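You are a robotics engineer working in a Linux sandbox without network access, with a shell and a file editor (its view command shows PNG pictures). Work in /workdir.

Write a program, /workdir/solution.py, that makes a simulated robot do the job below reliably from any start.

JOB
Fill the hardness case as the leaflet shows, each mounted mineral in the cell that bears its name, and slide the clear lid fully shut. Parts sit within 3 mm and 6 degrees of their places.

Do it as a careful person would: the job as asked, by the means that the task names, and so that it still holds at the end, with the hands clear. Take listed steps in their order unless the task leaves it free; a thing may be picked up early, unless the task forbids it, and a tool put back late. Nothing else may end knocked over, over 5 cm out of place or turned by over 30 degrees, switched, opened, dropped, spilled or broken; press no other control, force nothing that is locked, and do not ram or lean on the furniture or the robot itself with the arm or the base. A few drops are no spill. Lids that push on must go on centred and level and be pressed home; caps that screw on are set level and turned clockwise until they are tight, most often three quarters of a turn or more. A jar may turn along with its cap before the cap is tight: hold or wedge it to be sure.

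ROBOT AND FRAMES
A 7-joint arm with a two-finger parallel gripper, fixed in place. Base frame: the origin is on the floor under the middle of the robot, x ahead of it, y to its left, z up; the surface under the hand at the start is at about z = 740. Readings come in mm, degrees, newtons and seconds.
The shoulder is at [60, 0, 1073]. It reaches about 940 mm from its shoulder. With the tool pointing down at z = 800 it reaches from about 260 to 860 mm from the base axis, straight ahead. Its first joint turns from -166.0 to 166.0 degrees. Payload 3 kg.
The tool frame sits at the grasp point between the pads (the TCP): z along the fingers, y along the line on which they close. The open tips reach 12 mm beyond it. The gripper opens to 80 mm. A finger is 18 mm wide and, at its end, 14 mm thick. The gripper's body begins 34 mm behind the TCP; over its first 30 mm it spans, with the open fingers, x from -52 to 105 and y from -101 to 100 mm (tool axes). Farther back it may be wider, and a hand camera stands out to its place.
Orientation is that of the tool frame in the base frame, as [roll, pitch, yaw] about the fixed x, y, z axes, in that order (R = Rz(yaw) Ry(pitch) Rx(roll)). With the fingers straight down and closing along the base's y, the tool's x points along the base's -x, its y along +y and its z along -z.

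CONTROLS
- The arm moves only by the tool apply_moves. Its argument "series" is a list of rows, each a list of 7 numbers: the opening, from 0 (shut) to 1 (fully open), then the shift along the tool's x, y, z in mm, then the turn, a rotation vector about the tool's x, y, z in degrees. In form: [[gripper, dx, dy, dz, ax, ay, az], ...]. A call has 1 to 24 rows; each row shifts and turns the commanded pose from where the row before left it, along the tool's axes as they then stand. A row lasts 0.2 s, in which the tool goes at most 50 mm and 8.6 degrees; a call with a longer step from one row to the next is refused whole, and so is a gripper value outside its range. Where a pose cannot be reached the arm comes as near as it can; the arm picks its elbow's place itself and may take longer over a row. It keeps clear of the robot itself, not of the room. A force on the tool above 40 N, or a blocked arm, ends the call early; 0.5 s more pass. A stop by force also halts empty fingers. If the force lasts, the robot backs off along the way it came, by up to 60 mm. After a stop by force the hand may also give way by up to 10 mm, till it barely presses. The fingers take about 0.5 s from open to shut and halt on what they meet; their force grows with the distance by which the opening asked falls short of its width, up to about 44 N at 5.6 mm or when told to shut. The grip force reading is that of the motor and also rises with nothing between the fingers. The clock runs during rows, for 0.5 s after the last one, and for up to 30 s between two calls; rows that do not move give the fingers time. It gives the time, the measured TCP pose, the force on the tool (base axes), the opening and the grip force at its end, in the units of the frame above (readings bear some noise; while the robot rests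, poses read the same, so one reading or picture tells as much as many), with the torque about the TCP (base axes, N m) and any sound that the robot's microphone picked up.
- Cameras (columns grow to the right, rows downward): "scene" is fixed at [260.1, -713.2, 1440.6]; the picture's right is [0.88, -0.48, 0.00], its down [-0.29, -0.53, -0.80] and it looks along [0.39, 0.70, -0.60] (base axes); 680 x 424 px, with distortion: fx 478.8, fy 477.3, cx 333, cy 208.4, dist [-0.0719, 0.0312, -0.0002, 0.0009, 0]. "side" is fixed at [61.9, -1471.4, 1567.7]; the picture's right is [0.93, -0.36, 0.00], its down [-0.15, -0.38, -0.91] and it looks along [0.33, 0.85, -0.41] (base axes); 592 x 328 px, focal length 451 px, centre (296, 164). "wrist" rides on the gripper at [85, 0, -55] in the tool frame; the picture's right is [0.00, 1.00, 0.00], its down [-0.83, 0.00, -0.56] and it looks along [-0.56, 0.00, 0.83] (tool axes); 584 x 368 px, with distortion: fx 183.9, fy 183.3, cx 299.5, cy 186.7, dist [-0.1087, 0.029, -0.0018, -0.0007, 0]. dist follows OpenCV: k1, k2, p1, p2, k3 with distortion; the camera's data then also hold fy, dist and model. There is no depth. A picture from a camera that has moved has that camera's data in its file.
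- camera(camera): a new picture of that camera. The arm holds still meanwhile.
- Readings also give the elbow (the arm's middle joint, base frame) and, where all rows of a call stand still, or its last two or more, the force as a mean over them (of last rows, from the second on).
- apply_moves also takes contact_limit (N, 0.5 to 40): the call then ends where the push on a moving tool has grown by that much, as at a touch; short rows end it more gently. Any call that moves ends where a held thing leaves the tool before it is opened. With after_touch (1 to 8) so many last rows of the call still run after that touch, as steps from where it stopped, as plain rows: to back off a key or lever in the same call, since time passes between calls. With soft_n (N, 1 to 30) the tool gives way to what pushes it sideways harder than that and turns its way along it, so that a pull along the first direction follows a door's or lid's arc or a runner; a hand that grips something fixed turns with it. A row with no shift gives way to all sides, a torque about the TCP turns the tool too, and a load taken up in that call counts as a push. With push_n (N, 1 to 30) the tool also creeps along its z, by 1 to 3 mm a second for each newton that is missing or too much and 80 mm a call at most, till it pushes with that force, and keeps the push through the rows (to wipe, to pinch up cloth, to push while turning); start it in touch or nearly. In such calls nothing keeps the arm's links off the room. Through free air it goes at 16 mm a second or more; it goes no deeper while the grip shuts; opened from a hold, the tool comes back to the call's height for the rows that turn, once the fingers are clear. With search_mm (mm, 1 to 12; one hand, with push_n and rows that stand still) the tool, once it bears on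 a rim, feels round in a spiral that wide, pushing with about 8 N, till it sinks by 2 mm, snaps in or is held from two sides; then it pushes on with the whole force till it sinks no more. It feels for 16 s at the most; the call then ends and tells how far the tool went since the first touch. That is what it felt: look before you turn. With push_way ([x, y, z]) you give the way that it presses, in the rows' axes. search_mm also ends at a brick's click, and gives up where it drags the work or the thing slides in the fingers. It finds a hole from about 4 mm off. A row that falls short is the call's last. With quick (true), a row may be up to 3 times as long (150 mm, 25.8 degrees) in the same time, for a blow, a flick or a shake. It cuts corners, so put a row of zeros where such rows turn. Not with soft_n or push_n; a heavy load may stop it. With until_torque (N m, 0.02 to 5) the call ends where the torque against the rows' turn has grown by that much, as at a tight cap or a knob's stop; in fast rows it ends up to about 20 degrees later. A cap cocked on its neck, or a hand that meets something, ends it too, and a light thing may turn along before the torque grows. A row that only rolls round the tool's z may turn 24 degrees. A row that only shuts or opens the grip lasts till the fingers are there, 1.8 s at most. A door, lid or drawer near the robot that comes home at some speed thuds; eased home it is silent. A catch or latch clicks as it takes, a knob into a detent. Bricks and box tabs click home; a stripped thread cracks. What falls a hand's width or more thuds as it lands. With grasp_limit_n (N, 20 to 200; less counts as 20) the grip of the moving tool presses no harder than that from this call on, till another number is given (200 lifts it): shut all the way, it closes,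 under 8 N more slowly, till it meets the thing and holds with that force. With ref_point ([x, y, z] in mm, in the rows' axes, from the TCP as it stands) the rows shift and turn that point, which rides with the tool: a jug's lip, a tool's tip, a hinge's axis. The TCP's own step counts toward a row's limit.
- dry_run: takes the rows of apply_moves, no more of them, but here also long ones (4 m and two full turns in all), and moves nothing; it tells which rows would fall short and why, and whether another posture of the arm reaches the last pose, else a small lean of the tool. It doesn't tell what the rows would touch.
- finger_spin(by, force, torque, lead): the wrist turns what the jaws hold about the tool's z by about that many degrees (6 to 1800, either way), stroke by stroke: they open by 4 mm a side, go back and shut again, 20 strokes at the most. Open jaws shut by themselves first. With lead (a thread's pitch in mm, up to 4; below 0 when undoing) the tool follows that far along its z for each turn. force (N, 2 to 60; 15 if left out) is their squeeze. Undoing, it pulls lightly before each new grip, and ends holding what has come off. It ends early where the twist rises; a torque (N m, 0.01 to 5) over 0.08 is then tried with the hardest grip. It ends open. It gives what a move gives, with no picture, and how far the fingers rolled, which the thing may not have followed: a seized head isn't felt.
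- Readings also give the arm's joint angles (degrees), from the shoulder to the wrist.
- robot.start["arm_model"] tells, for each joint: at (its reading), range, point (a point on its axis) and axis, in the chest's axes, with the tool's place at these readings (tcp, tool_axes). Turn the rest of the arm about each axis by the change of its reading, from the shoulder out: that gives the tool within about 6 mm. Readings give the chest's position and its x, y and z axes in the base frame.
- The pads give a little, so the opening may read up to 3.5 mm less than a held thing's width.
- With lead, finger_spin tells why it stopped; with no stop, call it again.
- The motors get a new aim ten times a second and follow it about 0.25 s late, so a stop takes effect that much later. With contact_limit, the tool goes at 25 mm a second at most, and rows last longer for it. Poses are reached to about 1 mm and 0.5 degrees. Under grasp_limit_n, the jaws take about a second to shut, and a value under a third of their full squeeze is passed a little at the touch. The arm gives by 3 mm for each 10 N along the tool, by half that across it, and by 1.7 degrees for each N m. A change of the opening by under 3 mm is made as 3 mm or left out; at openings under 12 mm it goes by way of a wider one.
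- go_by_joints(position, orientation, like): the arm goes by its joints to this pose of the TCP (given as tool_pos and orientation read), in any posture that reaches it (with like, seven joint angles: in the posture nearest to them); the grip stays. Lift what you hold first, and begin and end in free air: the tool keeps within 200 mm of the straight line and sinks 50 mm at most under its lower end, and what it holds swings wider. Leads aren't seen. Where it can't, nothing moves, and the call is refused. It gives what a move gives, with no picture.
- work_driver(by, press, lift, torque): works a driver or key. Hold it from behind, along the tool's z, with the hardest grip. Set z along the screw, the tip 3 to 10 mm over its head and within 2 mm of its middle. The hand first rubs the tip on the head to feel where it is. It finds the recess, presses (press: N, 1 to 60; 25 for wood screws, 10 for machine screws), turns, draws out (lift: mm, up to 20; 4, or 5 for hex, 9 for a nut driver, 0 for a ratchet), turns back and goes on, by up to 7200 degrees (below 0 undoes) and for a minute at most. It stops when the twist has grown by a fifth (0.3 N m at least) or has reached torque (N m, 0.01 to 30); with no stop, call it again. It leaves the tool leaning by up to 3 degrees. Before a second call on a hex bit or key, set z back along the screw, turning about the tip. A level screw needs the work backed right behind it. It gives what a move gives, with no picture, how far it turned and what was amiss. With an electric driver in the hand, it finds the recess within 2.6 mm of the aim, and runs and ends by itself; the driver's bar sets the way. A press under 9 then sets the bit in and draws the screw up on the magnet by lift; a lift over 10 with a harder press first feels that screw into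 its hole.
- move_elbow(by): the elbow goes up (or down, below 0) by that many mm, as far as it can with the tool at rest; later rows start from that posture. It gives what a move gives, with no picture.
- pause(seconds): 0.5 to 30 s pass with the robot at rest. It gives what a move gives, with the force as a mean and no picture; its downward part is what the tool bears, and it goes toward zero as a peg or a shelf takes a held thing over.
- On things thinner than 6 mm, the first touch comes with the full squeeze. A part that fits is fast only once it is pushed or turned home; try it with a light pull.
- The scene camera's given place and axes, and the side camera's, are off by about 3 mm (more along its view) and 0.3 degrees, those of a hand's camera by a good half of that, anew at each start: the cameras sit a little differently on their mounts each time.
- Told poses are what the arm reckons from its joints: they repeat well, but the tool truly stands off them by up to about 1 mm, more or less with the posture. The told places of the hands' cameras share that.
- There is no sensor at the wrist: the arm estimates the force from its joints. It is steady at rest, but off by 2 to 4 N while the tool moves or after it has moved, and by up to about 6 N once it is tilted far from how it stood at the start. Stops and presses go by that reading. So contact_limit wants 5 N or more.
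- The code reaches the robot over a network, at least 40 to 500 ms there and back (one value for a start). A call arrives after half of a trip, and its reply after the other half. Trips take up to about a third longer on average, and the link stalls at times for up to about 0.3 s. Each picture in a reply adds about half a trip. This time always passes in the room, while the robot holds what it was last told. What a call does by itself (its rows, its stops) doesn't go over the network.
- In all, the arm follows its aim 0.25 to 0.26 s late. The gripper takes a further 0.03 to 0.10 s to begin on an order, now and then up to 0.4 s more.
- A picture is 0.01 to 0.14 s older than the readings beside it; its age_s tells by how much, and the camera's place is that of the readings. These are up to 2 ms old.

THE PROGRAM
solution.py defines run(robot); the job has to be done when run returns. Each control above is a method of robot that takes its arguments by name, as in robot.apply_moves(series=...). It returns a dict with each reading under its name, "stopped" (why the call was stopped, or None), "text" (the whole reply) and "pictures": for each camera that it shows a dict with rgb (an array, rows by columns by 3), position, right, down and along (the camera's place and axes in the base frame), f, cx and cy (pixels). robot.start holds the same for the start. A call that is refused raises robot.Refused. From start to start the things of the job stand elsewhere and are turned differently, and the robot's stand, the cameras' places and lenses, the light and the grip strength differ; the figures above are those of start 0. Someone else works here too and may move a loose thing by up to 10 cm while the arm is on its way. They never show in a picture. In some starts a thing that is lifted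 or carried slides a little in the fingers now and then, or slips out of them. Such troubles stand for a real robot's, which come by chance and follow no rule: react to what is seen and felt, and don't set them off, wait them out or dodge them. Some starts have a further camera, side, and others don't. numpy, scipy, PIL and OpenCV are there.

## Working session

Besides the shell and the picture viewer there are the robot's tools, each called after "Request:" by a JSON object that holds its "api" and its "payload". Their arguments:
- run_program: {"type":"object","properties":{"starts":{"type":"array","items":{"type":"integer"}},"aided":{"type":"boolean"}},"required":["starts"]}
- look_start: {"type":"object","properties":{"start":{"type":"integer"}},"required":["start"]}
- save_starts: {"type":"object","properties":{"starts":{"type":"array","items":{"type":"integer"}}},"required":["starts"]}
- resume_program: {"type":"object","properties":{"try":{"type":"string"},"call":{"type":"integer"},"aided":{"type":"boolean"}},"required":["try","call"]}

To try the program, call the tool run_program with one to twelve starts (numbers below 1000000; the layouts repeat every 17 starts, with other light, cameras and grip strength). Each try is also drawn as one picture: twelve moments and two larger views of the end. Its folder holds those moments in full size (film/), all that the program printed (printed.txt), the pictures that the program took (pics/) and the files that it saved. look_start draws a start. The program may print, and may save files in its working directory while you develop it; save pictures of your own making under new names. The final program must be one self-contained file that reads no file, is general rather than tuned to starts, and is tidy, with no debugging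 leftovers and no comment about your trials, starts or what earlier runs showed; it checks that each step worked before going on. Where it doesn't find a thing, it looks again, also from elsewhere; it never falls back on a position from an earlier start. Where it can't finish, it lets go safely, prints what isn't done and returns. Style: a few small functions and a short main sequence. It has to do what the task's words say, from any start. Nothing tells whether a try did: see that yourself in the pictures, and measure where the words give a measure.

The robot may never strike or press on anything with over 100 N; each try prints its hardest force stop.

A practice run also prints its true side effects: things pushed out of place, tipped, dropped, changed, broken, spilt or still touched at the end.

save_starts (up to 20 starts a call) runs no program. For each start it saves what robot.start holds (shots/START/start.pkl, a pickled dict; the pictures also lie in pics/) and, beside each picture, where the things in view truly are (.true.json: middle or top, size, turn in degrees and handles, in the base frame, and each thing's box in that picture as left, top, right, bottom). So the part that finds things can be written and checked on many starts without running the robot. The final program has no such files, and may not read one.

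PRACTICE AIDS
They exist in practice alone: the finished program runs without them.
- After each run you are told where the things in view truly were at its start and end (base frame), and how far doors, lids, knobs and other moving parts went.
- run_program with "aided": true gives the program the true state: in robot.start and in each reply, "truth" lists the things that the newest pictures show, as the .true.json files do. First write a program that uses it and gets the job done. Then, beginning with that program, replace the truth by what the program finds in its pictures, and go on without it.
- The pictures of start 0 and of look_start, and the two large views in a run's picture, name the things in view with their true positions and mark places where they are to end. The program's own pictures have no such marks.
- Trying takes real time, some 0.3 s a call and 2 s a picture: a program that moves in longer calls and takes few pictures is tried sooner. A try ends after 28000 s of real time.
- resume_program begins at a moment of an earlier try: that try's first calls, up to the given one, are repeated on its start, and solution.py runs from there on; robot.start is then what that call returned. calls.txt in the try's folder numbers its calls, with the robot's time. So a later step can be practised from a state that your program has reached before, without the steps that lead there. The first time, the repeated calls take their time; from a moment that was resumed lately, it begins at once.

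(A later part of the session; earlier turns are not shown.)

View /workdir/runs/028_start107/film.png

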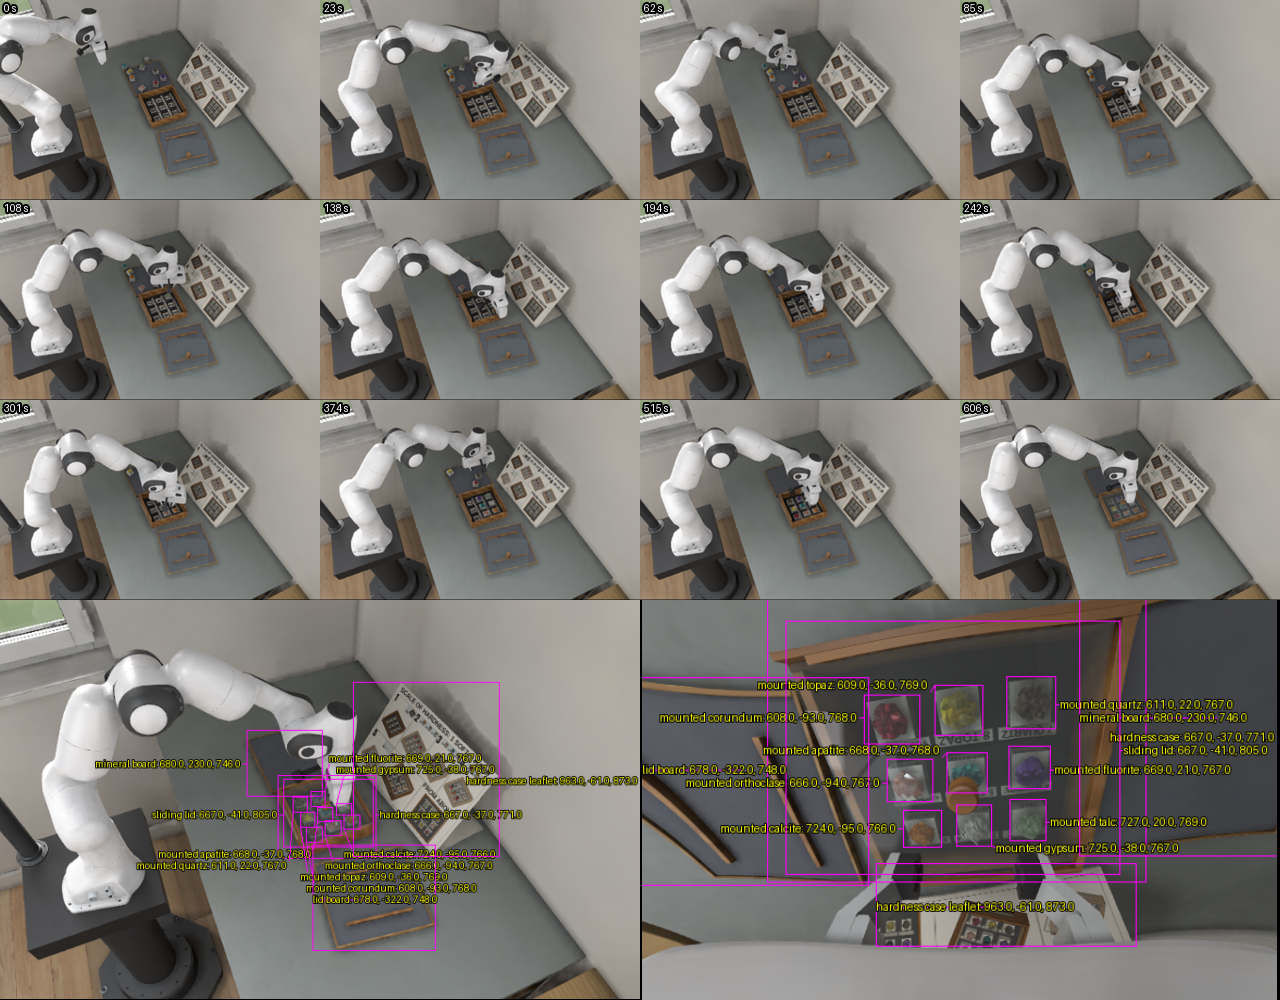

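Request:
{"api": "run_program", "payload": {"starts": [112,113,114,115,116,5001,20417,77310,123456,400009,654321,999983], "aided": false}}

```text
start 112: the program ran to its end; ended at 886 s after 526 calls; force stops 0; side effects: none; picture: runs/029_start112/film.png
truly, at the start (base frame, mm): hardness case middle [673.0, -87.0, 771.0], turned -88.0 degrees; mounted talc middle [778.0, 202.0, 768.0], turned 116.0 degrees; mounted gypsum middle [744.0, 339.0, 757.0], turned -97.0 degrees; mounted calcite middle [575.0, 167.0, 765.0], turned -90.0 degrees; mounted fluorite middle [778.0, 96.0, 766.0], turned 11.0 degrees; mounted apatite middle [714.0, 270.0, 767.0], turned 71.0 degrees; mounted orthoclase middle [600.0, 102.0, 766.0], turned -85.0 degrees; mounted quartz middle [542.0, 338.0, 757.0], turned -73.0 degrees; mounted topaz middle [646.0, 259.0, 768.0], turned -108.0 degrees; mounted corundum middle [658.0, 173.0, 766.0], turned -21.0 degrees; sliding lid middle [670.0, -428.0, 769.0], turned 28.0 degrees
truly, at the end (base frame, mm): hardness case middle [677.0, -80.0, 771.0], turned -84.0 degrees; mounted talc middle [729.0, -17.0, 769.0], turned 96.0 degrees; mounted gypsum middle [735.0, -75.0, 767.0], turned -174.0 degrees; mounted calcite middle [741.0, -132.0, 766.0], turned -174.0 degrees; mounted fluorite middle [672.0, -23.0, 767.0], turned 6.0 degrees; mounted apatite middle [678.0, -81.0, 768.0], turned 6.0 degrees; mounted orthoclase middle [683.0, -138.0, 767.0], turned 96.0 degrees; mounted quartz middle [614.0, -29.0, 767.0], turned -174.0 degrees; mounted topaz middle [619.0, -86.0, 769.0], turned -174.0 degrees; mounted corundum middle [625.0, -143.0, 768.0], turned -84.0 degrees; sliding lid middle [678.0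, -84.0, 805.0], turned 96.0 degrees; hardness case leaflet middle [960.0, -86.0, 873.0], turned -95.0 degrees; mineral board middle [679.0, 177.0, 746.0], turned -91.0 degrees; lid board middle [690.0, -390.0, 748.0], turned -93.0 degrees
Setback: stopped in row 7: the held thing left the tool; the commanded pose is now the measured one
Setback: stopped in row 6: the held thing left the tool; the commanded pose is now the measured one
Setback: the fingers missed the talc
Setback: stopped in row 14: the held thing left the tool; the commanded pose is now the measured one
Setback: stopped in row 3: the held thing left the tool; the commanded pose is now the measured one
Setback: stopped in row 4: the held thing left the tool; the commanded pose is now the measured one
Setback: the case has moved
Done: all nine minerals sit in their cells and the lid is shut.

start 113: the program ran to its end; ended at 521 s after 330 calls; force stops 0; side effects: none; picture: runs/029_start113/film.png
truly, at the start (base frame, mm): hardness case middle [646.0, -135.0, 771.0], turned -92.0 degrees; mounted talc middle [630.0, 54.0, 768.0], turned -86.0 degrees; mounted gypsum middle [566.0, 115.0, 766.0], turned 62.0 degrees; mounted calcite middle [755.0, 284.0, 756.0], turned 7.0 degrees; mounted fluorite middle [617.0, 210.0, 766.0], turned -94.0 degrees; mounted apatite middle [682.0, 209.0, 767.0], turned 72.0 degrees; mounted orthoclase middle [552.0, 54.0, 766.0], turned -84.0 degrees; mounted quartz middle [717.0, 66.0, 766.0], turned 95.0 degrees; mounted topaz middle [680.0, 277.0, 759.0], turned -170.0 degrees; mounted corundum middle [548.0, 199.0, 766.0], turned -51.0 degrees; sliding lid middle [595.0, -438.0, 769.0], turned 158.0 degrees; mineral board middle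 [630.0, 130.0, 746.0], turned -90.0 degrees
truly, at the end (base frame, mm): hardness case middle [646.0, -135.0, 771.0], turned -92.0 degrees; mounted talc middle [705.0, -78.0, 769.0], turned 178.0 degrees; mounted gypsum middle [704.0, -137.0, 767.0], turned -2.0 degrees; mounted calcite middle [703.0, -194.0, 766.0], turned -92.0 degrees; mounted fluorite middle [648.0, -77.0, 767.0], turned 178.0 degrees; mounted apatite middle [646.0, -135.0, 768.0], turned -2.0 degrees; mounted orthoclase middle [644.0, -192.0, 767.0], turned -92.0 degrees; mounted quartz middle [590.0, -76.0, 767.0], turned -2.0 degrees; mounted topaz middle [589.0, -133.0, 769.0], turned 88.0 degrees; mounted corundum middle [587.0, -190.0, 768.0], turned -92.0 degrees; sliding lid middle [646.0, -139.0, 805.0], turned 88.0 degrees; hardness case leaflet middle [902.0, -133.0, 873.0], turned -88.0 degrees; lid board middle [623.0, -400.0, 748.0], turned -95.0 degrees; mineral board middle [630.0, 130.0, 746.0], turned -90.0 degrees
Done: all nine minerals sit in their cells and the lid is shut.

start 114: the program ran to its end; ended at 495 s after 344 calls; force stops 0; side effects: none; picture: runs/029_start114/film.png
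truly, at the start (base frame, mm): hardness case middle [655.0, -38.0, 771.0], turned -95.0 degrees; mounted talc middle [692.0, 156.0, 768.0], turned -1.0 degrees; mounted gypsum middle [556.0, 144.0, 766.0], turned 101.0 degrees; mounted calcite middle [539.0, 377.0, 756.0], turned 178.0 degrees; mounted fluorite middle [530.0, 222.0, 766.0], turned 22.0 degrees; mounted apatite middle [671.0, 319.0, 767.0], turned -97.0 degrees; mounted orthoclase middle [615.0, 218.0, 766.0], turned 43.0 degrees; mounted quartz middle [731.0, 210.0, 766.0], turned -137.0 degrees; mounted topaz middle [538.0, 309.0, 768.0], turned -134.0 degrees; mounted corundum middle [639.0, 388.0, 757.0], turned 71.0 degrees; sliding lid middle [579.0, -409.0, 769.0], turned -43.0 degrees; mineral board middle [630.0, 230.0, 746.0], turned -90.0 degrees
truly, at the end (base frame, mm): hardness case middle [655.0, -38.0, 771.0], turned -95.0 degrees; mounted talc middle [718.0, 14.0, 769.0], turned -95.0 degrees; mounted gypsum middle [713.0, -44.0, 767.0], turned -5.0 degrees; mounted calcite middle [709.0, -101.0, 766.0], turned 86.0 degrees; mounted fluorite middle [660.0, 19.0, 767.0], turned -95.0 degrees; mounted apatite middle [655.0, -39.0, 768.0], turned 175.0 degrees; mounted orthoclase middle [651.0, -96.0, 767.0], turned -5.0 degrees; mounted quartz middle [603.0, 24.0, 767.0], turned 176.0 degrees; mounted topaz middle [598.0, -34.0, 769.0], turned 175.0 degrees; mounted corundum middle [594.0, -91.0, 768.0], turned -5.0 degrees; sliding lid middle [656.0, -42.0, 805.0], turned -95.0 degrees; hardness case leaflet middle [904.0, -96.0, 873.0], turned -92.0 degrees; mineral board middle [630.0, 230.0, 746.0], turned -90.0 degrees; lid board middle [628.0, -324.0, 748.0], turned -83.0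 degrees
Done: all nine minerals sit in their cells and the lid is shut.

start 115: the program ran to its end; ended at 663 s after 431 calls; force stops 0; side effects: none; picture: runs/029_start115/film.png
truly, at the start (base frame, mm): hardness case middle [700.0, -37.0, 771.0], turned -83.0 degrees; mounted talc middle [764.0, 385.0, 759.0], turned 89.0 degrees; mounted gypsum middle [619.0, 302.0, 766.0], turned 179.0 degrees; mounted calcite middle [623.0, 243.0, 765.0], turned 99.0 degrees; mounted fluorite middle [541.0, 387.0, 757.0], turned -172.0 degrees; mounted apatite middle [682.0, 292.0, 767.0], turned 53.0 degrees; mounted orthoclase middle [763.0, 157.0, 766.0], turned 26.0 degrees; mounted quartz middle [678.0, 388.0, 757.0], turned 157.0 degrees; mounted topaz middle [682.0, 164.0, 768.0], turned -44.0 degrees; mounted corundum middle [585.0, 146.0, 766.0], turned -10.0 degrees; sliding lid middle [631.0, -382.0, 769.0], turned 30.0 degrees; mineral board middle [680.0, 230.0, 746.0], turned -90.0 degrees
truly, at the end (base frame, mm): hardness case middle [700.0, -37.0, 771.0], turned -83.0 degrees; mounted talc middle [752.0, 27.0, 769.0], turned 7.0 degrees; mounted gypsum middle [758.0, -31.0, 767.0], turned 96.0 degrees; mounted calcite middle [765.0, -87.0, 766.0], turned 7.0 degrees; mounted fluorite middle [694.0, 20.0, 767.0], turned 97.0 degrees; mounted apatite middle [701.0, -38.0, 768.0], turned 7.0 degrees; mounted orthoclase middle [707.0, -94.0, 767.0], turned 7.0 degrees; mounted quartz middle [636.0, 13.0, 767.0], turned 97.0 degrees; mounted topaz middle [643.0, -44.0, 769.0], turned -173.0 degrees; mounted corundum middle [650.0, -101.0, 768.0], turned -83.0 degrees; sliding lid middle [701.0, -41.0, 805.0], turned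 97.0 degrees; hardness case leaflet middle [962.0, 26.0, 873.0], turned -96.0 degrees; mineral board middle [680.0, 230.0, 746.0], turned -90.0 degrees; lid board middle [675.0, -312.0, 748.0], turned -86.0 degrees
Setback: stopped in row 9: the held thing left the tool; the commanded pose is now the measured one
Setback: stopped in row 7: the held thing left the tool; the commanded pose is now the measured one
Done: all nine minerals sit in their cells and the lid is shut.

start 116: the program ran to its end; ended at 535 s after 382 calls; force stops 0; side effects: none; picture: runs/029_start116/film.png
truly, at the start (base frame, mm): hardness case middle [694.0, -78.0, 771.0], turned -86.0 degrees; mounted talc middle [661.0, 102.0, 768.0], turned 123.0 degrees; mounted gypsum middle [710.0, 336.0, 757.0], turned 7.0 degrees; mounted calcite middle [622.0, 251.0, 765.0], turned 53.0 degrees; mounted fluorite middle [732.0, 95.0, 766.0], turned 73.0 degrees; mounted apatite middle [569.0, 329.0, 758.0], turned 105.0 degrees; mounted orthoclase middle [598.0, 171.0, 766.0], turned 135.0 degrees; mounted quartz middle [733.0, 189.0, 766.0], turned -154.0 degrees; mounted topaz middle [816.0, 332.0, 759.0], turned 109.0 degrees; mounted corundum middle [647.0, 338.0, 757.0], turned -37.0 degrees; sliding lid middle [638.0, -462.0, 768.0], turned -97.0 degrees
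truly, at the end (base frame, mm): hardness case middle [694.0, -77.0, 771.0], turned -86.0 degrees; mounted talc middle [748.0, -16.0, 769.0], turned 4.0 degrees; mounted gypsum middle [753.0, -74.0, 767.0], turned -87.0 degrees; mounted calcite middle [756.0, -131.0, 766.0], turned 4.0 degrees; mounted fluorite middle [691.0, -20.0, 767.0], turned 4.0 degrees; mounted apatite middle [694.0, -78.0, 768.0], turned 4.0 degrees; mounted orthoclase middle [698.0, -135.0, 767.0], turned 93.0 degrees; mounted quartz middle [633.0, -24.0, 767.0], turned -176.0 degrees; mounted topaz middle [637.0, -81.0, 769.0], turned 94.0 degrees; mounted corundum middle [641.0, -138.0, 768.0], turned -86.0 degrees; sliding lid middle [695.0, -81.0, 805.0], turned -86.0 degrees; hardness case leaflet middle [953.0, -145.0, 873.0], turned -88.0 degrees; mineral board middle [680.0, 180.0, 746.0], turned -90.0 degrees; lid board middle [662.0, -376.0, 748.0], turned -90.0 degrees
Setback: stopped in row 3: the held thing left the tool; the commanded pose is now the measured one
Setback: stopped in row 5: the held thing left the tool; the commanded pose is now the measured one
Done: all nine minerals sit in their cells and the lid is shut.

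start 5001: the program ran to its end; ended at 714 s after 448 calls; force stops 0; side effects: none; picture: runs/029_start5001/film.png
truly, at the start (base frame, mm): hardness case middle [629.0, 17.0, 771.0], turned -90.0 degrees; mounted talc middle [658.0, 315.0, 768.0], turned 89.0 degrees; mounted gypsum middle [591.0, 439.0, 757.0], turned 33.0 degrees; mounted calcite middle [576.0, 317.0, 765.0], turned -75.0 degrees; mounted fluorite middle [708.0, 204.0, 766.0], turned -81.0 degrees; mounted apatite middle [715.0, 359.0, 767.0], turned 153.0 degrees; mounted orthoclase middle [552.0, 204.0, 766.0], turned -84.0 degrees; mounted quartz middle [767.0, 437.0, 757.0], turned 54.0 degrees; mounted topaz middle [492.0, 428.0, 759.0], turned -46.0 degrees; mounted corundum middle [523.0, 262.0, 766.0], turned -179.0 degrees; sliding lid middle [551.0, -285.0, 769.0], turned 109.0 degrees
truly, at the end (base frame, mm): hardness case middle [629.0, 18.0, 771.0], turned -90.0 degrees; mounted talc middle [687.0, 75.0, 769.0], turned 0.0 degrees; mounted gypsum middle [687.0, 17.0, 767.0], turned -90.0 degrees; mounted calcite middle [686.0, -40.0, 766.0], turned -180.0 degrees; mounted fluorite middle [629.0, 76.0, 767.0], turned 180.0 degrees; mounted apatite middle [629.0, 18.0, 768.0], turned 90.0 degrees; mounted orthoclase middle [629.0, -39.0, 767.0], turned 180.0 degrees; mounted quartz middle [571.0, 76.0, 767.0], turned 0.0 degrees; mounted topaz middle [571.0, 18.0, 769.0], turned 180.0 degrees; mounted corundum middle [571.0, -40.0, 768.0], turned 92.0 degrees; sliding lid middle [629.0, 14.0, 805.0], turned 90.0 degrees; hardness case leaflet middle [894.0, 14.0, 873.0], turned -92.0 degrees; mineral board middle [630.0, 280.0, 746.0], turned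 -90.0 degrees; lid board middle [607.0, -267.0, 748.0], turned -95.0 degrees
Setback: stopped in row 8: the held thing left the tool; the commanded pose is now the measured one
Setback: stopped in row 4: the held thing left the tool; the commanded pose is now the measured one
Setback: stopped in row 5: the held thing left the tool; the commanded pose is now the measured one
Setback: stopped in row 5: the held thing left the tool; the commanded pose is now the measured one
Done: all nine minerals sit in their cells and the lid is shut.

start 20417: the program ran to its end; ended at 515 s after 337 calls; force stops 0; side effects: none; picture: runs/029_start20417/film.png
truly, at the start (base frame, mm): hardness case middle [680.0, -22.0, 771.0], turned -91.0 degrees; mounted talc middle [680.0, 154.0, 768.0], turned -86.0 degrees; mounted gypsum middle [758.0, 306.0, 766.0], turned -97.0 degrees; mounted calcite middle [538.0, 377.0, 756.0], turned 171.0 degrees; mounted fluorite middle [779.0, 183.0, 766.0], turned -10.0 degrees; mounted apatite middle [674.0, 296.0, 767.0], turned -179.0 degrees; mounted orthoclase middle [586.0, 220.0, 766.0], turned 2.0 degrees; mounted quartz middle [615.0, 318.0, 766.0], turned -166.0 degrees; mounted topaz middle [669.0, 389.0, 759.0], turned 60.0 degrees; mounted corundum middle [670.0, 203.0, 766.0], turned 83.0 degrees; sliding lid middle [653.0, -316.0, 769.0], turned 9.0 degrees; mineral board middle [680.0, 230.0, 746.0], turned -90.0 degrees
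truly, at the end (base frame, mm): hardness case middle [680.0, -22.0, 771.0], turned -91.0 degrees; mounted talc middle [740.0, 35.0, 769.0], turned 179.0 degrees; mounted gypsum middle [739.0, -23.0, 767.0], turned 179.0 degrees; mounted calcite middle [738.0, -80.0, 766.0], turned 89.0 degrees; mounted fluorite middle [682.0, 36.0, 767.0], turned -91.0 degrees; mounted apatite middle [681.0, -22.0, 768.0], turned 179.0 degrees; mounted orthoclase middle [680.0, -79.0, 767.0], turned -92.0 degrees; mounted quartz middle [623.0, 37.0, 767.0], turned 89.0 degrees; mounted topaz middle [622.0, -21.0, 769.0], turned -1.0 degrees; mounted corundum middle [622.0, -78.0, 768.0], turned -1.0 degrees; sliding lid middle [680.0, -26.0, 805.0], turned 89.0 degrees; hardness case leaflet middle [955.0, -29.0, 873.0], turned -85.0 degrees; mineral board middle [680.0, 230.0, 746.0], turned -90.0 degrees; lid board middle [645.0, -287.0, 748.0], turned -89.0 degrees
Done: all nine minerals sit in their cells and the lid is shut.

start 77310: the program ran to its end; ended at 442 s after 306 calls; force stops 0; side effects: none; picture: runs/029_start77310/film.png
truly, at the start (base frame, mm): hardness case middle [646.0, -135.0, 771.0], turned -92.0 degrees; mounted talc middle [630.0, 54.0, 768.0], turned -86.0 degrees; mounted gypsum middle [566.0, 115.0, 766.0], turned 62.0 degrees; mounted calcite middle [755.0, 284.0, 756.0], turned 7.0 degrees; mounted fluorite middle [617.0, 210.0, 766.0], turned -94.0 degrees; mounted apatite middle [682.0, 209.0, 767.0], turned 72.0 degrees; mounted orthoclase middle [552.0, 54.0, 766.0], turned -84.0 degrees; mounted quartz middle [717.0, 66.0, 766.0], turned 95.0 degrees; mounted topaz middle [680.0, 277.0, 759.0], turned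 -170.0 degrees; mounted corundum middle [548.0, 199.0, 766.0], turned -51.0 degrees; sliding lid middle [595.0, -438.0, 769.0], turned 158.0 degrees; mineral board middle [630.0, 130.0, 746.0], turned -90.0 degrees
truly, at the end (base frame, mm): hardness case middle [646.0, -135.0, 771.0], turned -92.0 degrees; mounted talc middle [706.0, -78.0, 769.0], turned 179.0 degrees; mounted gypsum middle [704.0, -136.0, 767.0], turned -1.0 degrees; mounted calcite middle [702.0, -194.0, 766.0], turned -92.0 degrees; mounted fluorite middle [648.0, -77.0, 767.0], turned 178.0 degrees; mounted apatite middle [646.0, -135.0, 768.0], turned -2.0 degrees; mounted orthoclase middle [644.0, -193.0, 767.0], turned 177.0 degrees; mounted quartz middle [590.0, -76.0, 767.0], turned -2.0 degrees; mounted topaz middle [588.0, -134.0, 769.0], turned 88.0 degrees; mounted corundum middle [587.0, -190.0, 768.0], turned -92.0 degrees; sliding lid middle [645.0, -139.0, 805.0], turned 88.0 degrees; hardness case leaflet middle [902.0, -133.0, 873.0], turned -88.0 degrees; lid board middle [623.0, -400.0, 748.0], turned -95.0 degrees; mineral board middle [630.0, 130.0, 746.0], turned -90.0 degrees
Done: all nine minerals sit in their cells and the lid is shut.

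start 123456: the program ran to its end; ended at 768 s after 459 calls; force stops 0; side effects: none; picture: runs/029_start123456/film.png
truly, at the start (base frame, mm): hardness case middle [751.0, -28.0, 771.0], turned -88.0 degrees; mounted talc middle [730.0, 154.0, 768.0], turned -86.0 degrees; mounted gypsum middle [825.0, 304.0, 766.0], turned -97.0 degrees; mounted calcite middle [652.0, 230.0, 765.0], turned -88.0 degrees; mounted fluorite middle [726.0, 284.0, 766.0], turned -63.0 degrees; mounted apatite middle [828.0, 380.0, 758.0], turned -122.0 degrees; mounted orthoclase middle [652.0, 154.0, 766.0], turned -84.0 degrees; mounted quartz middle [808.0, 184.0, 766.0], turned -108.0 degrees; mounted topaz middle [710.0, 226.0, 768.0], turned 6.0 degrees; mounted corundum middle [675.0, 385.0, 757.0], turned 93.0 degrees; sliding lid middle [713.0, -408.0, 767.0], turned 10.0 degrees
truly, at the end (base frame, mm): hardness case middle [751.0, 2.0, 771.0], turned -89.0 degrees; mounted talc middle [808.0, 60.0, 769.0], turned -179.0 degrees; mounted gypsum middle [809.0, 3.0, 767.0], turned -89.0 degrees; mounted calcite middle [810.0, -55.0, 766.0], turned -89.0 degrees; mounted fluorite middle [750.0, 59.0, 767.0], turned -89.0 degrees; mounted apatite middle [751.0, 2.0, 768.0], turned 91.0 degrees; mounted orthoclase middle [753.0, -56.0, 767.0], turned -179.0 degrees; mounted quartz middle [692.0, 58.0, 767.0], turned 1.0 degrees; mounted topaz middle [693.0, 1.0, 769.0], turned -89.0 degrees; mounted corundum middle [694.0, -57.0, 768.0], turned 1.0 degrees; sliding lid middle [751.0, -2.0, 805.0], turned 91.0 degrees; mineral board middle [729.0, 235.0, 746.0], turned -89.0 degrees; hardness case leaflet middle [1031.0, -44.0, 873.0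], turned -89.0 degrees; lid board middle [717.0, -312.0, 748.0], turned -103.0 degrees
Setback: stopped in row 9: the held thing left the tool; the commanded pose is now the measured one
Setback: stopped in row 11: the held thing left the tool; the commanded pose is now the measured one
Setback: stopped in row 4: the held thing left the tool; the commanded pose is now the measured one
Setback: the knob is not seen between the fingers
Done: all nine minerals sit in their cells and the lid is shut.

start 400009: the program ran to its end; ended at 529 s after 356 calls; force stops 0; side effects: none; picture: runs/029_start400009/film.png
truly, at the start (base frame, mm): hardness case middle [660.0, -29.0, 771.0], turned -92.0 degrees; mounted talc middle [605.0, 143.0, 768.0], turned -141.0 degrees; mounted gypsum middle [665.0, 381.0, 757.0], turned -5.0 degrees; mounted calcite middle [536.0, 305.0, 765.0], turned 74.0 degrees; mounted fluorite middle [555.0, 218.0, 766.0], turned -65.0 degrees; mounted apatite middle [722.0, 288.0, 767.0], turned 96.0 degrees; mounted orthoclase middle [537.0, 158.0, 766.0], turned 30.0 degrees; mounted quartz middle [719.0, 176.0, 766.0], turned -78.0 degrees; mounted topaz middle [571.0, 378.0, 759.0], turned 100.0 degrees; mounted corundum middle [612.0, 300.0, 766.0], turned -34.0 degrees; sliding lid middle [588.0, -387.0, 768.0], turned -6.0 degrees; mineral board middle [630.0, 230.0, 746.0], turned -90.0 degrees
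truly, at the end (base frame, mm): hardness case middle [660.0, -29.0, 771.0], turned -92.0 degrees; mounted talc middle [719.0, 27.0, 769.0], turned 178.0 degrees; mounted gypsum middle [718.0, -31.0, 767.0], turned -92.0 degrees; mounted calcite middle [716.0, -88.0, 766.0], turned -2.0 degrees; mounted fluorite middle [662.0, 29.0, 767.0], turned -92.0 degrees; mounted apatite middle [660.0, -29.0, 768.0], turned -2.0 degrees; mounted orthoclase middle [658.0, -86.0, 767.0], turned -92.0 degrees; mounted quartz middle [604.0, 31.0, 767.0], turned 179.0 degrees; mounted topaz middle [602.0, -27.0, 769.0], turned -92.0 degrees; mounted corundum middle [601.0, -84.0, 768.0], turned -92.0 degrees; sliding lid middle [660.0, -33.0, 805.0], turned 88.0 degrees; hardness case leaflet middle [914.0, -81.0, 873.0], turned -85.0 degrees; mineral board middle [630.0, 230.0, 746.0], turned -90.0 degrees; lid board middle [630.0, -300.0, 748.0], turned -90.0 degrees
Setback: stopped in row 4: the held thing left the tool; the commanded pose is now the measured one
Setback: stopped in row 14: the held thing left the tool; the commanded pose is now the measured one
Done: all nine minerals sit in their cells and the lid is shut.

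start 654321: the program ran to its end; ended at 574 s after 388 calls; force stops 0; side effects: none; picture: runs/029_start654321/film.png
truly, at the start (base frame, mm): hardness case middle [648.0, -80.0, 771.0], turned -92.0 degrees; mounted talc middle [701.0, 92.0, 768.0], turned -142.0 degrees; mounted gypsum middle [656.0, 335.0, 757.0], turned 11.0 degrees; mounted calcite middle [552.0, 180.0, 765.0], turned -88.0 degrees; mounted fluorite middle [684.0, 233.0, 766.0], turned -159.0 degrees; mounted apatite middle [766.0, 328.0, 758.0], turned 109.0 degrees; mounted orthoclase middle [530.0, 102.0, 766.0], turned 99.0 degrees; mounted quartz middle [711.0, 338.0, 757.0], turned -179.0 degrees; mounted topaz middle [508.0, 336.0, 759.0], turned -85.0 degrees; mounted corundum middle [558.0, 236.0, 766.0], turned 157.0 degrees; sliding lid middle [572.0, -406.0, 769.0], turned -156.0 degrees; mineral board middle [630.0, 180.0, 746.0], turned -90.0 degrees
truly, at the end (base frame, mm): hardness case middle [649.0, -80.0, 771.0], turned -92.0 degrees; mounted talc middle [709.0, -24.0, 769.0], turned 178.0 degrees; mounted gypsum middle [707.0, -82.0, 767.0], turned -92.0 degrees; mounted calcite middle [705.0, -139.0, 766.0], turned 178.0 degrees; mounted fluorite middle [650.0, -22.0, 767.0], turned 178.0 degrees; mounted apatite middle [649.0, -79.0, 768.0], turned 88.0 degrees; mounted orthoclase middle [647.0, -137.0, 767.0], turned -2.0 degrees; mounted quartz middle [593.0, -20.0, 767.0], turned 88.0 degrees; mounted topaz middle [591.0, -78.0, 769.0], turned 179.0 degrees; mounted corundum middle [589.0, -135.0, 768.0], turned 88.0 degrees; sliding lid middle [649.0, -84.0, 805.0], turned -92.0 degrees; hardness case leaflet middle [923.0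, -137.0, 873.0], turned -90.0 degrees; mineral board middle [630.0, 180.0, 746.0], turned -90.0 degrees; lid board middle [625.0, -372.0, 748.0], turned -90.0 degrees
Setback: stopped in row 7: the held thing left the tool; the commanded pose is now the measured one
Setback: stopped in row 4: the held thing left the tool; the commanded pose is now the measured one
Done: all nine minerals sit in their cells and the lid is shut.

start 999983: the program ran to its end; ended at 478 s after 344 calls; force stops 0; side effects: none; picture: runs/029_start999983/film.png
truly, at the start (base frame, mm): hardness case middle [661.0, 15.0, 771.0], turned -86.0 degrees; mounted talc middle [554.0, 437.0, 759.0], turned -63.0 degrees; mounted gypsum middle [695.0, 432.0, 757.0], turned -162.0 degrees; mounted calcite middle [602.0, 280.0, 765.0], turned -88.0 degrees; mounted fluorite middle [758.0, 204.0, 766.0], turned -81.0 degrees; mounted apatite middle [657.0, 375.0, 767.0], turned 99.0 degrees; mounted orthoclase middle [602.0, 204.0, 766.0], turned -84.0 degrees; mounted quartz middle [777.0, 336.0, 766.0], turned 153.0 degrees; mounted topaz middle [581.0, 365.0, 768.0], turned 53.0 degrees; mounted corundum middle [677.0, 311.0, 766.0], turned -7.0 degrees; sliding lid middle [643.0, -303.0, 769.0], turned 138.0 degrees; mineral board middle [680.0, 280.0, 746.0], turned -90.0 degrees
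truly, at the end (base frame, mm): hardness case middle [661.0, 16.0, 771.0], turned -86.0 degrees; mounted talc middle [715.0, 77.0, 769.0], turned -176.0 degrees; mounted gypsum middle [719.0, 19.0, 767.0], turned 94.0 degrees; mounted calcite middle [723.0, -38.0, 766.0], turned -176.0 degrees; mounted fluorite middle [657.0, 74.0, 767.0], turned -176.0 degrees; mounted apatite middle [662.0, 15.0, 768.0], turned 4.0 degrees; mounted orthoclase middle [665.0, -42.0, 767.0], turned -176.0 degrees; mounted quartz middle [599.0, 69.0, 767.0], turned 94.0 degrees; mounted topaz middle [604.0, 11.0, 769.0], turned 4.0 degrees; mounted corundum middle [608.0, -46.0, 768.0], turned -86.0 degrees; sliding lid middle [662.0, 12.0, 805.0], turned 94.0 degrees; mineral board middle [680.0, 280.0, 746.0], turned -90.0 degrees; lid board middle [693.0, -250.0, 748.0], turned -92.0 degrees; hardness case leaflet middle [978.0, 43.0, 873.0], turned -88.0 degrees
Done: all nine minerals sit in their cells and the lid is shut.
```

```bash
cd /workdir && cmp solution.py d/main.py && cmp solution.py runs/029_start112/solution.py && echo same && python3 - <<'EOF'
import re
src=open('d/end028.py').read()
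E='''E={
112:[(677,-80,771,-84),(729,-17,769,96),(735,-75,767,-174),(741,-132,766,-174),(672,-23,767,6),(678,-81,768,6),(683,-138,767,96),(614,-29,767,-174),(619,-86,769,-174),(625,-143,768,-84),(678,-84,805,96)],
113:[(646,-135,771,-92),(705,-78,769,178),(704,-137,767,-2),(703,-194,766,-92),(648,-77,767,178),(646,-135,768,-2),(644,-192,767,-92),(590,-76,767,-2),(589,-133,769,88),(587,-190,768,-92),(646,-139,805,88)],
114:[(655,-38,771,-95),(718,14,769,-95),(713,-44,767,-5),(709,-101,766,86),(660,19,767,-95),(655,-39,768,175),(651,-96,767,-5),(603,24,767,176),(598,-34,769,175),(594,-91,768,-5),(656,-42,805,-95)],
115:[(700,-37,771,-83),(752,27,769,7),(758,-31,767,96),(765,-87,766,7),(694,20,767,97),(701,-38,768,7),(707,-94,767,7),(636,13,767,97),(643,-44,769,-173),(650,-101,768,-83),(701,-41,805,97)],
116:[(694,-77,771,-86),(748,-16,769,4),(753,-74,767,-87),(756,-131,766,4),(691,-20,767,4),(694,-78,768,4),(698,-135,767,93),(633,-24,767,-176),(637,-81,769,94),(641,-138,768,-86),(695,-81,805,-86)],
5001:[(629,18,771,-90),(687,75,769,0),(687,17,767,-90),(686,-40,766,-180),(629,76,767,180),(629,18,768,90),(629,-39,767,180),(571,76,767,0),(571,18,769,180),(571,-40,768,92),(629,14,805,90)],
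20417:[(680,-22,771,-91),(740,35,769,179),(739,-23,767,179),(738,-80,766,89),(682,36,767,-91),(681,-22,768,179),(680,-79,767,-92),(623,37,767,89),(622,-21,769,-1),(622,-78,768,-1),(680,-26,805,89)],
77310:[(646,-135,771,-92),(706,-78,769,179),(704,-136,767,-1),(702,-194,766,-92),(648,-77,767,178),(646,-135,768,-2),(644,-193,767,177),(590,-76,767,-2),(588,-134,769,88),(587,-190,768,-92),(645,-139,805,88)],
123456:[(751,2,771,-89),(808,60,769,-179),(809,3,767,-89),(810,-55,766,-89),(750,59,767,-89),(751,2,768,91),(753,-56,767,-179),(692,58,767,1),(693,1,769,-89),(694,-57,768,1),(751,-2,805,91)],
400009:[(660,-29,771,-92),(719,27,769,178),(718,-31,767,-92),(716,-88,766,-2),(662,29,767,-92),(660,-29,768,-2),(658,-86,767,-92),(604,31,767,179),(602,-27,769,-92),(601,-84,768,-92),(660,-33,805,88)],
654321:[(649,-80,771,-92),(709,-24,769,178),(707,-82,767,-92),(705,-139,766,178),(650,-22,767,178),(649,-79,768,88),(647,-137,767,-2),(593,-20,767,88),(591,-78,769,179),(589,-135,768,88),(649,-84,805,-92)],
999983:[(661,16,771,-86),(715,77,769,-176),(719,19,767,94),(723,-38,766,-176),(657,74,767,-176),(662,15,768,4),(665,-42,767,-176),(599,69,767,94),(604,11,769,4),(608,-46,768,-86),(662,12,805,94)],
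}
'''
exec(re.sub(r'E=\{.*?\n\}\n',E,src,flags=re.S))
EOF
for d in runs/028_* runs/029_*; do echo "$d $(grep -cE 'left the tool|slipped out' $d/printed.txt)"; done | awk '{n+=$2; if($2>0)k++} END{print n" slips in "k" tries"}'
echo; tail -75 runs/029_start123456/calls.txt | cut -c1-150 | paste - - - ; ls runs/029_start123456/pics | tail -40 | paste - - - -
```

```text
same
112 worst offset 1.4 mm worst turn 0 lid [ 0.6 -4.1] 805 lid turn 0
113 worst offset 1.4 mm worst turn 0 lid [ 0.1 -4. ] 805 lid turn 0
114 worst offset 1.9 mm worst turn 1 lid [ 1.3 -3.9] 805 lid turn 0
115 worst offset 1.6 mm worst turn 1 lid [ 0.5 -4.1] 805 lid turn 0
116 worst offset 1.5 mm worst turn 1 lid [ 0.7 -4.1] 805 lid turn 0
5001 worst offset 1.0 mm worst turn 2 lid [ 0. -4.] 805 lid turn 0
20417 worst offset 1.4 mm worst turn 1 lid [ 0.1 -4. ] 805 lid turn 0
77310 worst offset 1.4 mm worst turn 1 lid [-0.9 -4. ] 805 lid turn 0
123456 worst offset 1.0 mm worst turn 0 lid [-0.1 -4. ] 805 lid turn 0
400009 worst offset 1.4 mm worst turn 1 lid [ 0.1 -4. ] 805 lid turn 0
654321 worst offset 1.0 mm worst turn 1 lid [ 0.1 -4. ] 805 lid turn 0
999983 worst offset 1.4 mm worst turn 0 lid [ 0.7 -4.1] 805 lid turn 0
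34 slips in 12 tries

385 658.2 s apply_moves	386 659.3 s apply_moves	387 661.0 s apply_moves
388 662.7 s apply_moves	389 663.8 s apply_moves	390 664.0 s camera
391 666.8 s apply_moves	392 667.0 s camera	393 669.8 s apply_moves
394 670.0 s camera	395 672.2 s apply_moves	396 672.4 s camera
397 675.0 s apply_moves	398 675.2 s camera	399 677.6 s apply_moves
400 677.8 s camera	401 681.2 s apply_moves	402 681.4 s camera
403 685.7 s apply_moves	404 686.0 s camera	405 690.3 s apply_moves
406 690.5 s camera	407 692.9 s apply_moves	408 693.1 s camera
409 695.9 s apply_moves	410 696.1 s camera	411 698.3 s apply_moves
412 698.5 s camera	413 702.2 s apply_moves	414 703.9 s apply_moves
415 704.1 s camera	416 706.1 s apply_moves	417 709.2 s apply_moves
418 709.3 s camera	419 711.9 s apply_moves	420 712.1 s camera
421 714.1 s apply_moves	422 714.3 s camera	423 715.9 s apply_moves
424 716.1 s camera	425 718.1 s apply_moves	426 718.3 s camera
427 719.7 s apply_moves	428 719.9 s camera	429 723.9 s apply_moves
430 724.1 s camera	431 725.7 s apply_moves	432 726.8 s apply_moves
433 728.5 s apply_moves	434 729.6 s apply_moves	435 733.0 s apply_moves
436 733.1 s camera	437 735.2 s apply_moves	438 735.4 s camera
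439 738.4 s apply_moves	440 738.6 s camera	441 741.4 s apply_moves
442 741.6 s camera	443 744.0 s apply_moves	444 744.2 s camera
445 746.8 s apply_moves	446 747.0 s camera	447 750.0 s apply_moves
448 751.0 s apply_moves	449 751.2 s camera	450 753.6 s apply_moves
451 753.8 s camera	452 758.4 s apply_moves	453 759.9 s apply_moves
454 761.6 s apply_moves	455 762.8 s apply_moves	456 763.8 s apply_moves
457 764.0 s camera	458 767.5 s apply_moves	459 767.7 s camera
462_wrist.json	462_wrist.png	464_wrist.json	464_wrist.png
467_wrist.json	467_wrist.png	470_wrist.json	470_wrist.png
472_wrist.json	472_wrist.png	474_wrist.json	474_wrist.png
476_wrist.json	476_wrist.png	478_wrist.json	478_wrist.png
480_wrist.json	480_wrist.png	483_wrist.json	483_wrist.png
489_wrist.json	489_wrist.png	491_wrist.json	491_wrist.png
493_wrist.json	493_wrist.png	495_wrist.json	495_wrist.png
497_wrist.json	497_wrist.png	499_wrist.json	499_wrist.png
502_wrist.json	502_wrist.png	504_wrist.json	504_wrist.png
511_wrist.json	511_wrist.png	513_wrist.json	513_wrist.png
```

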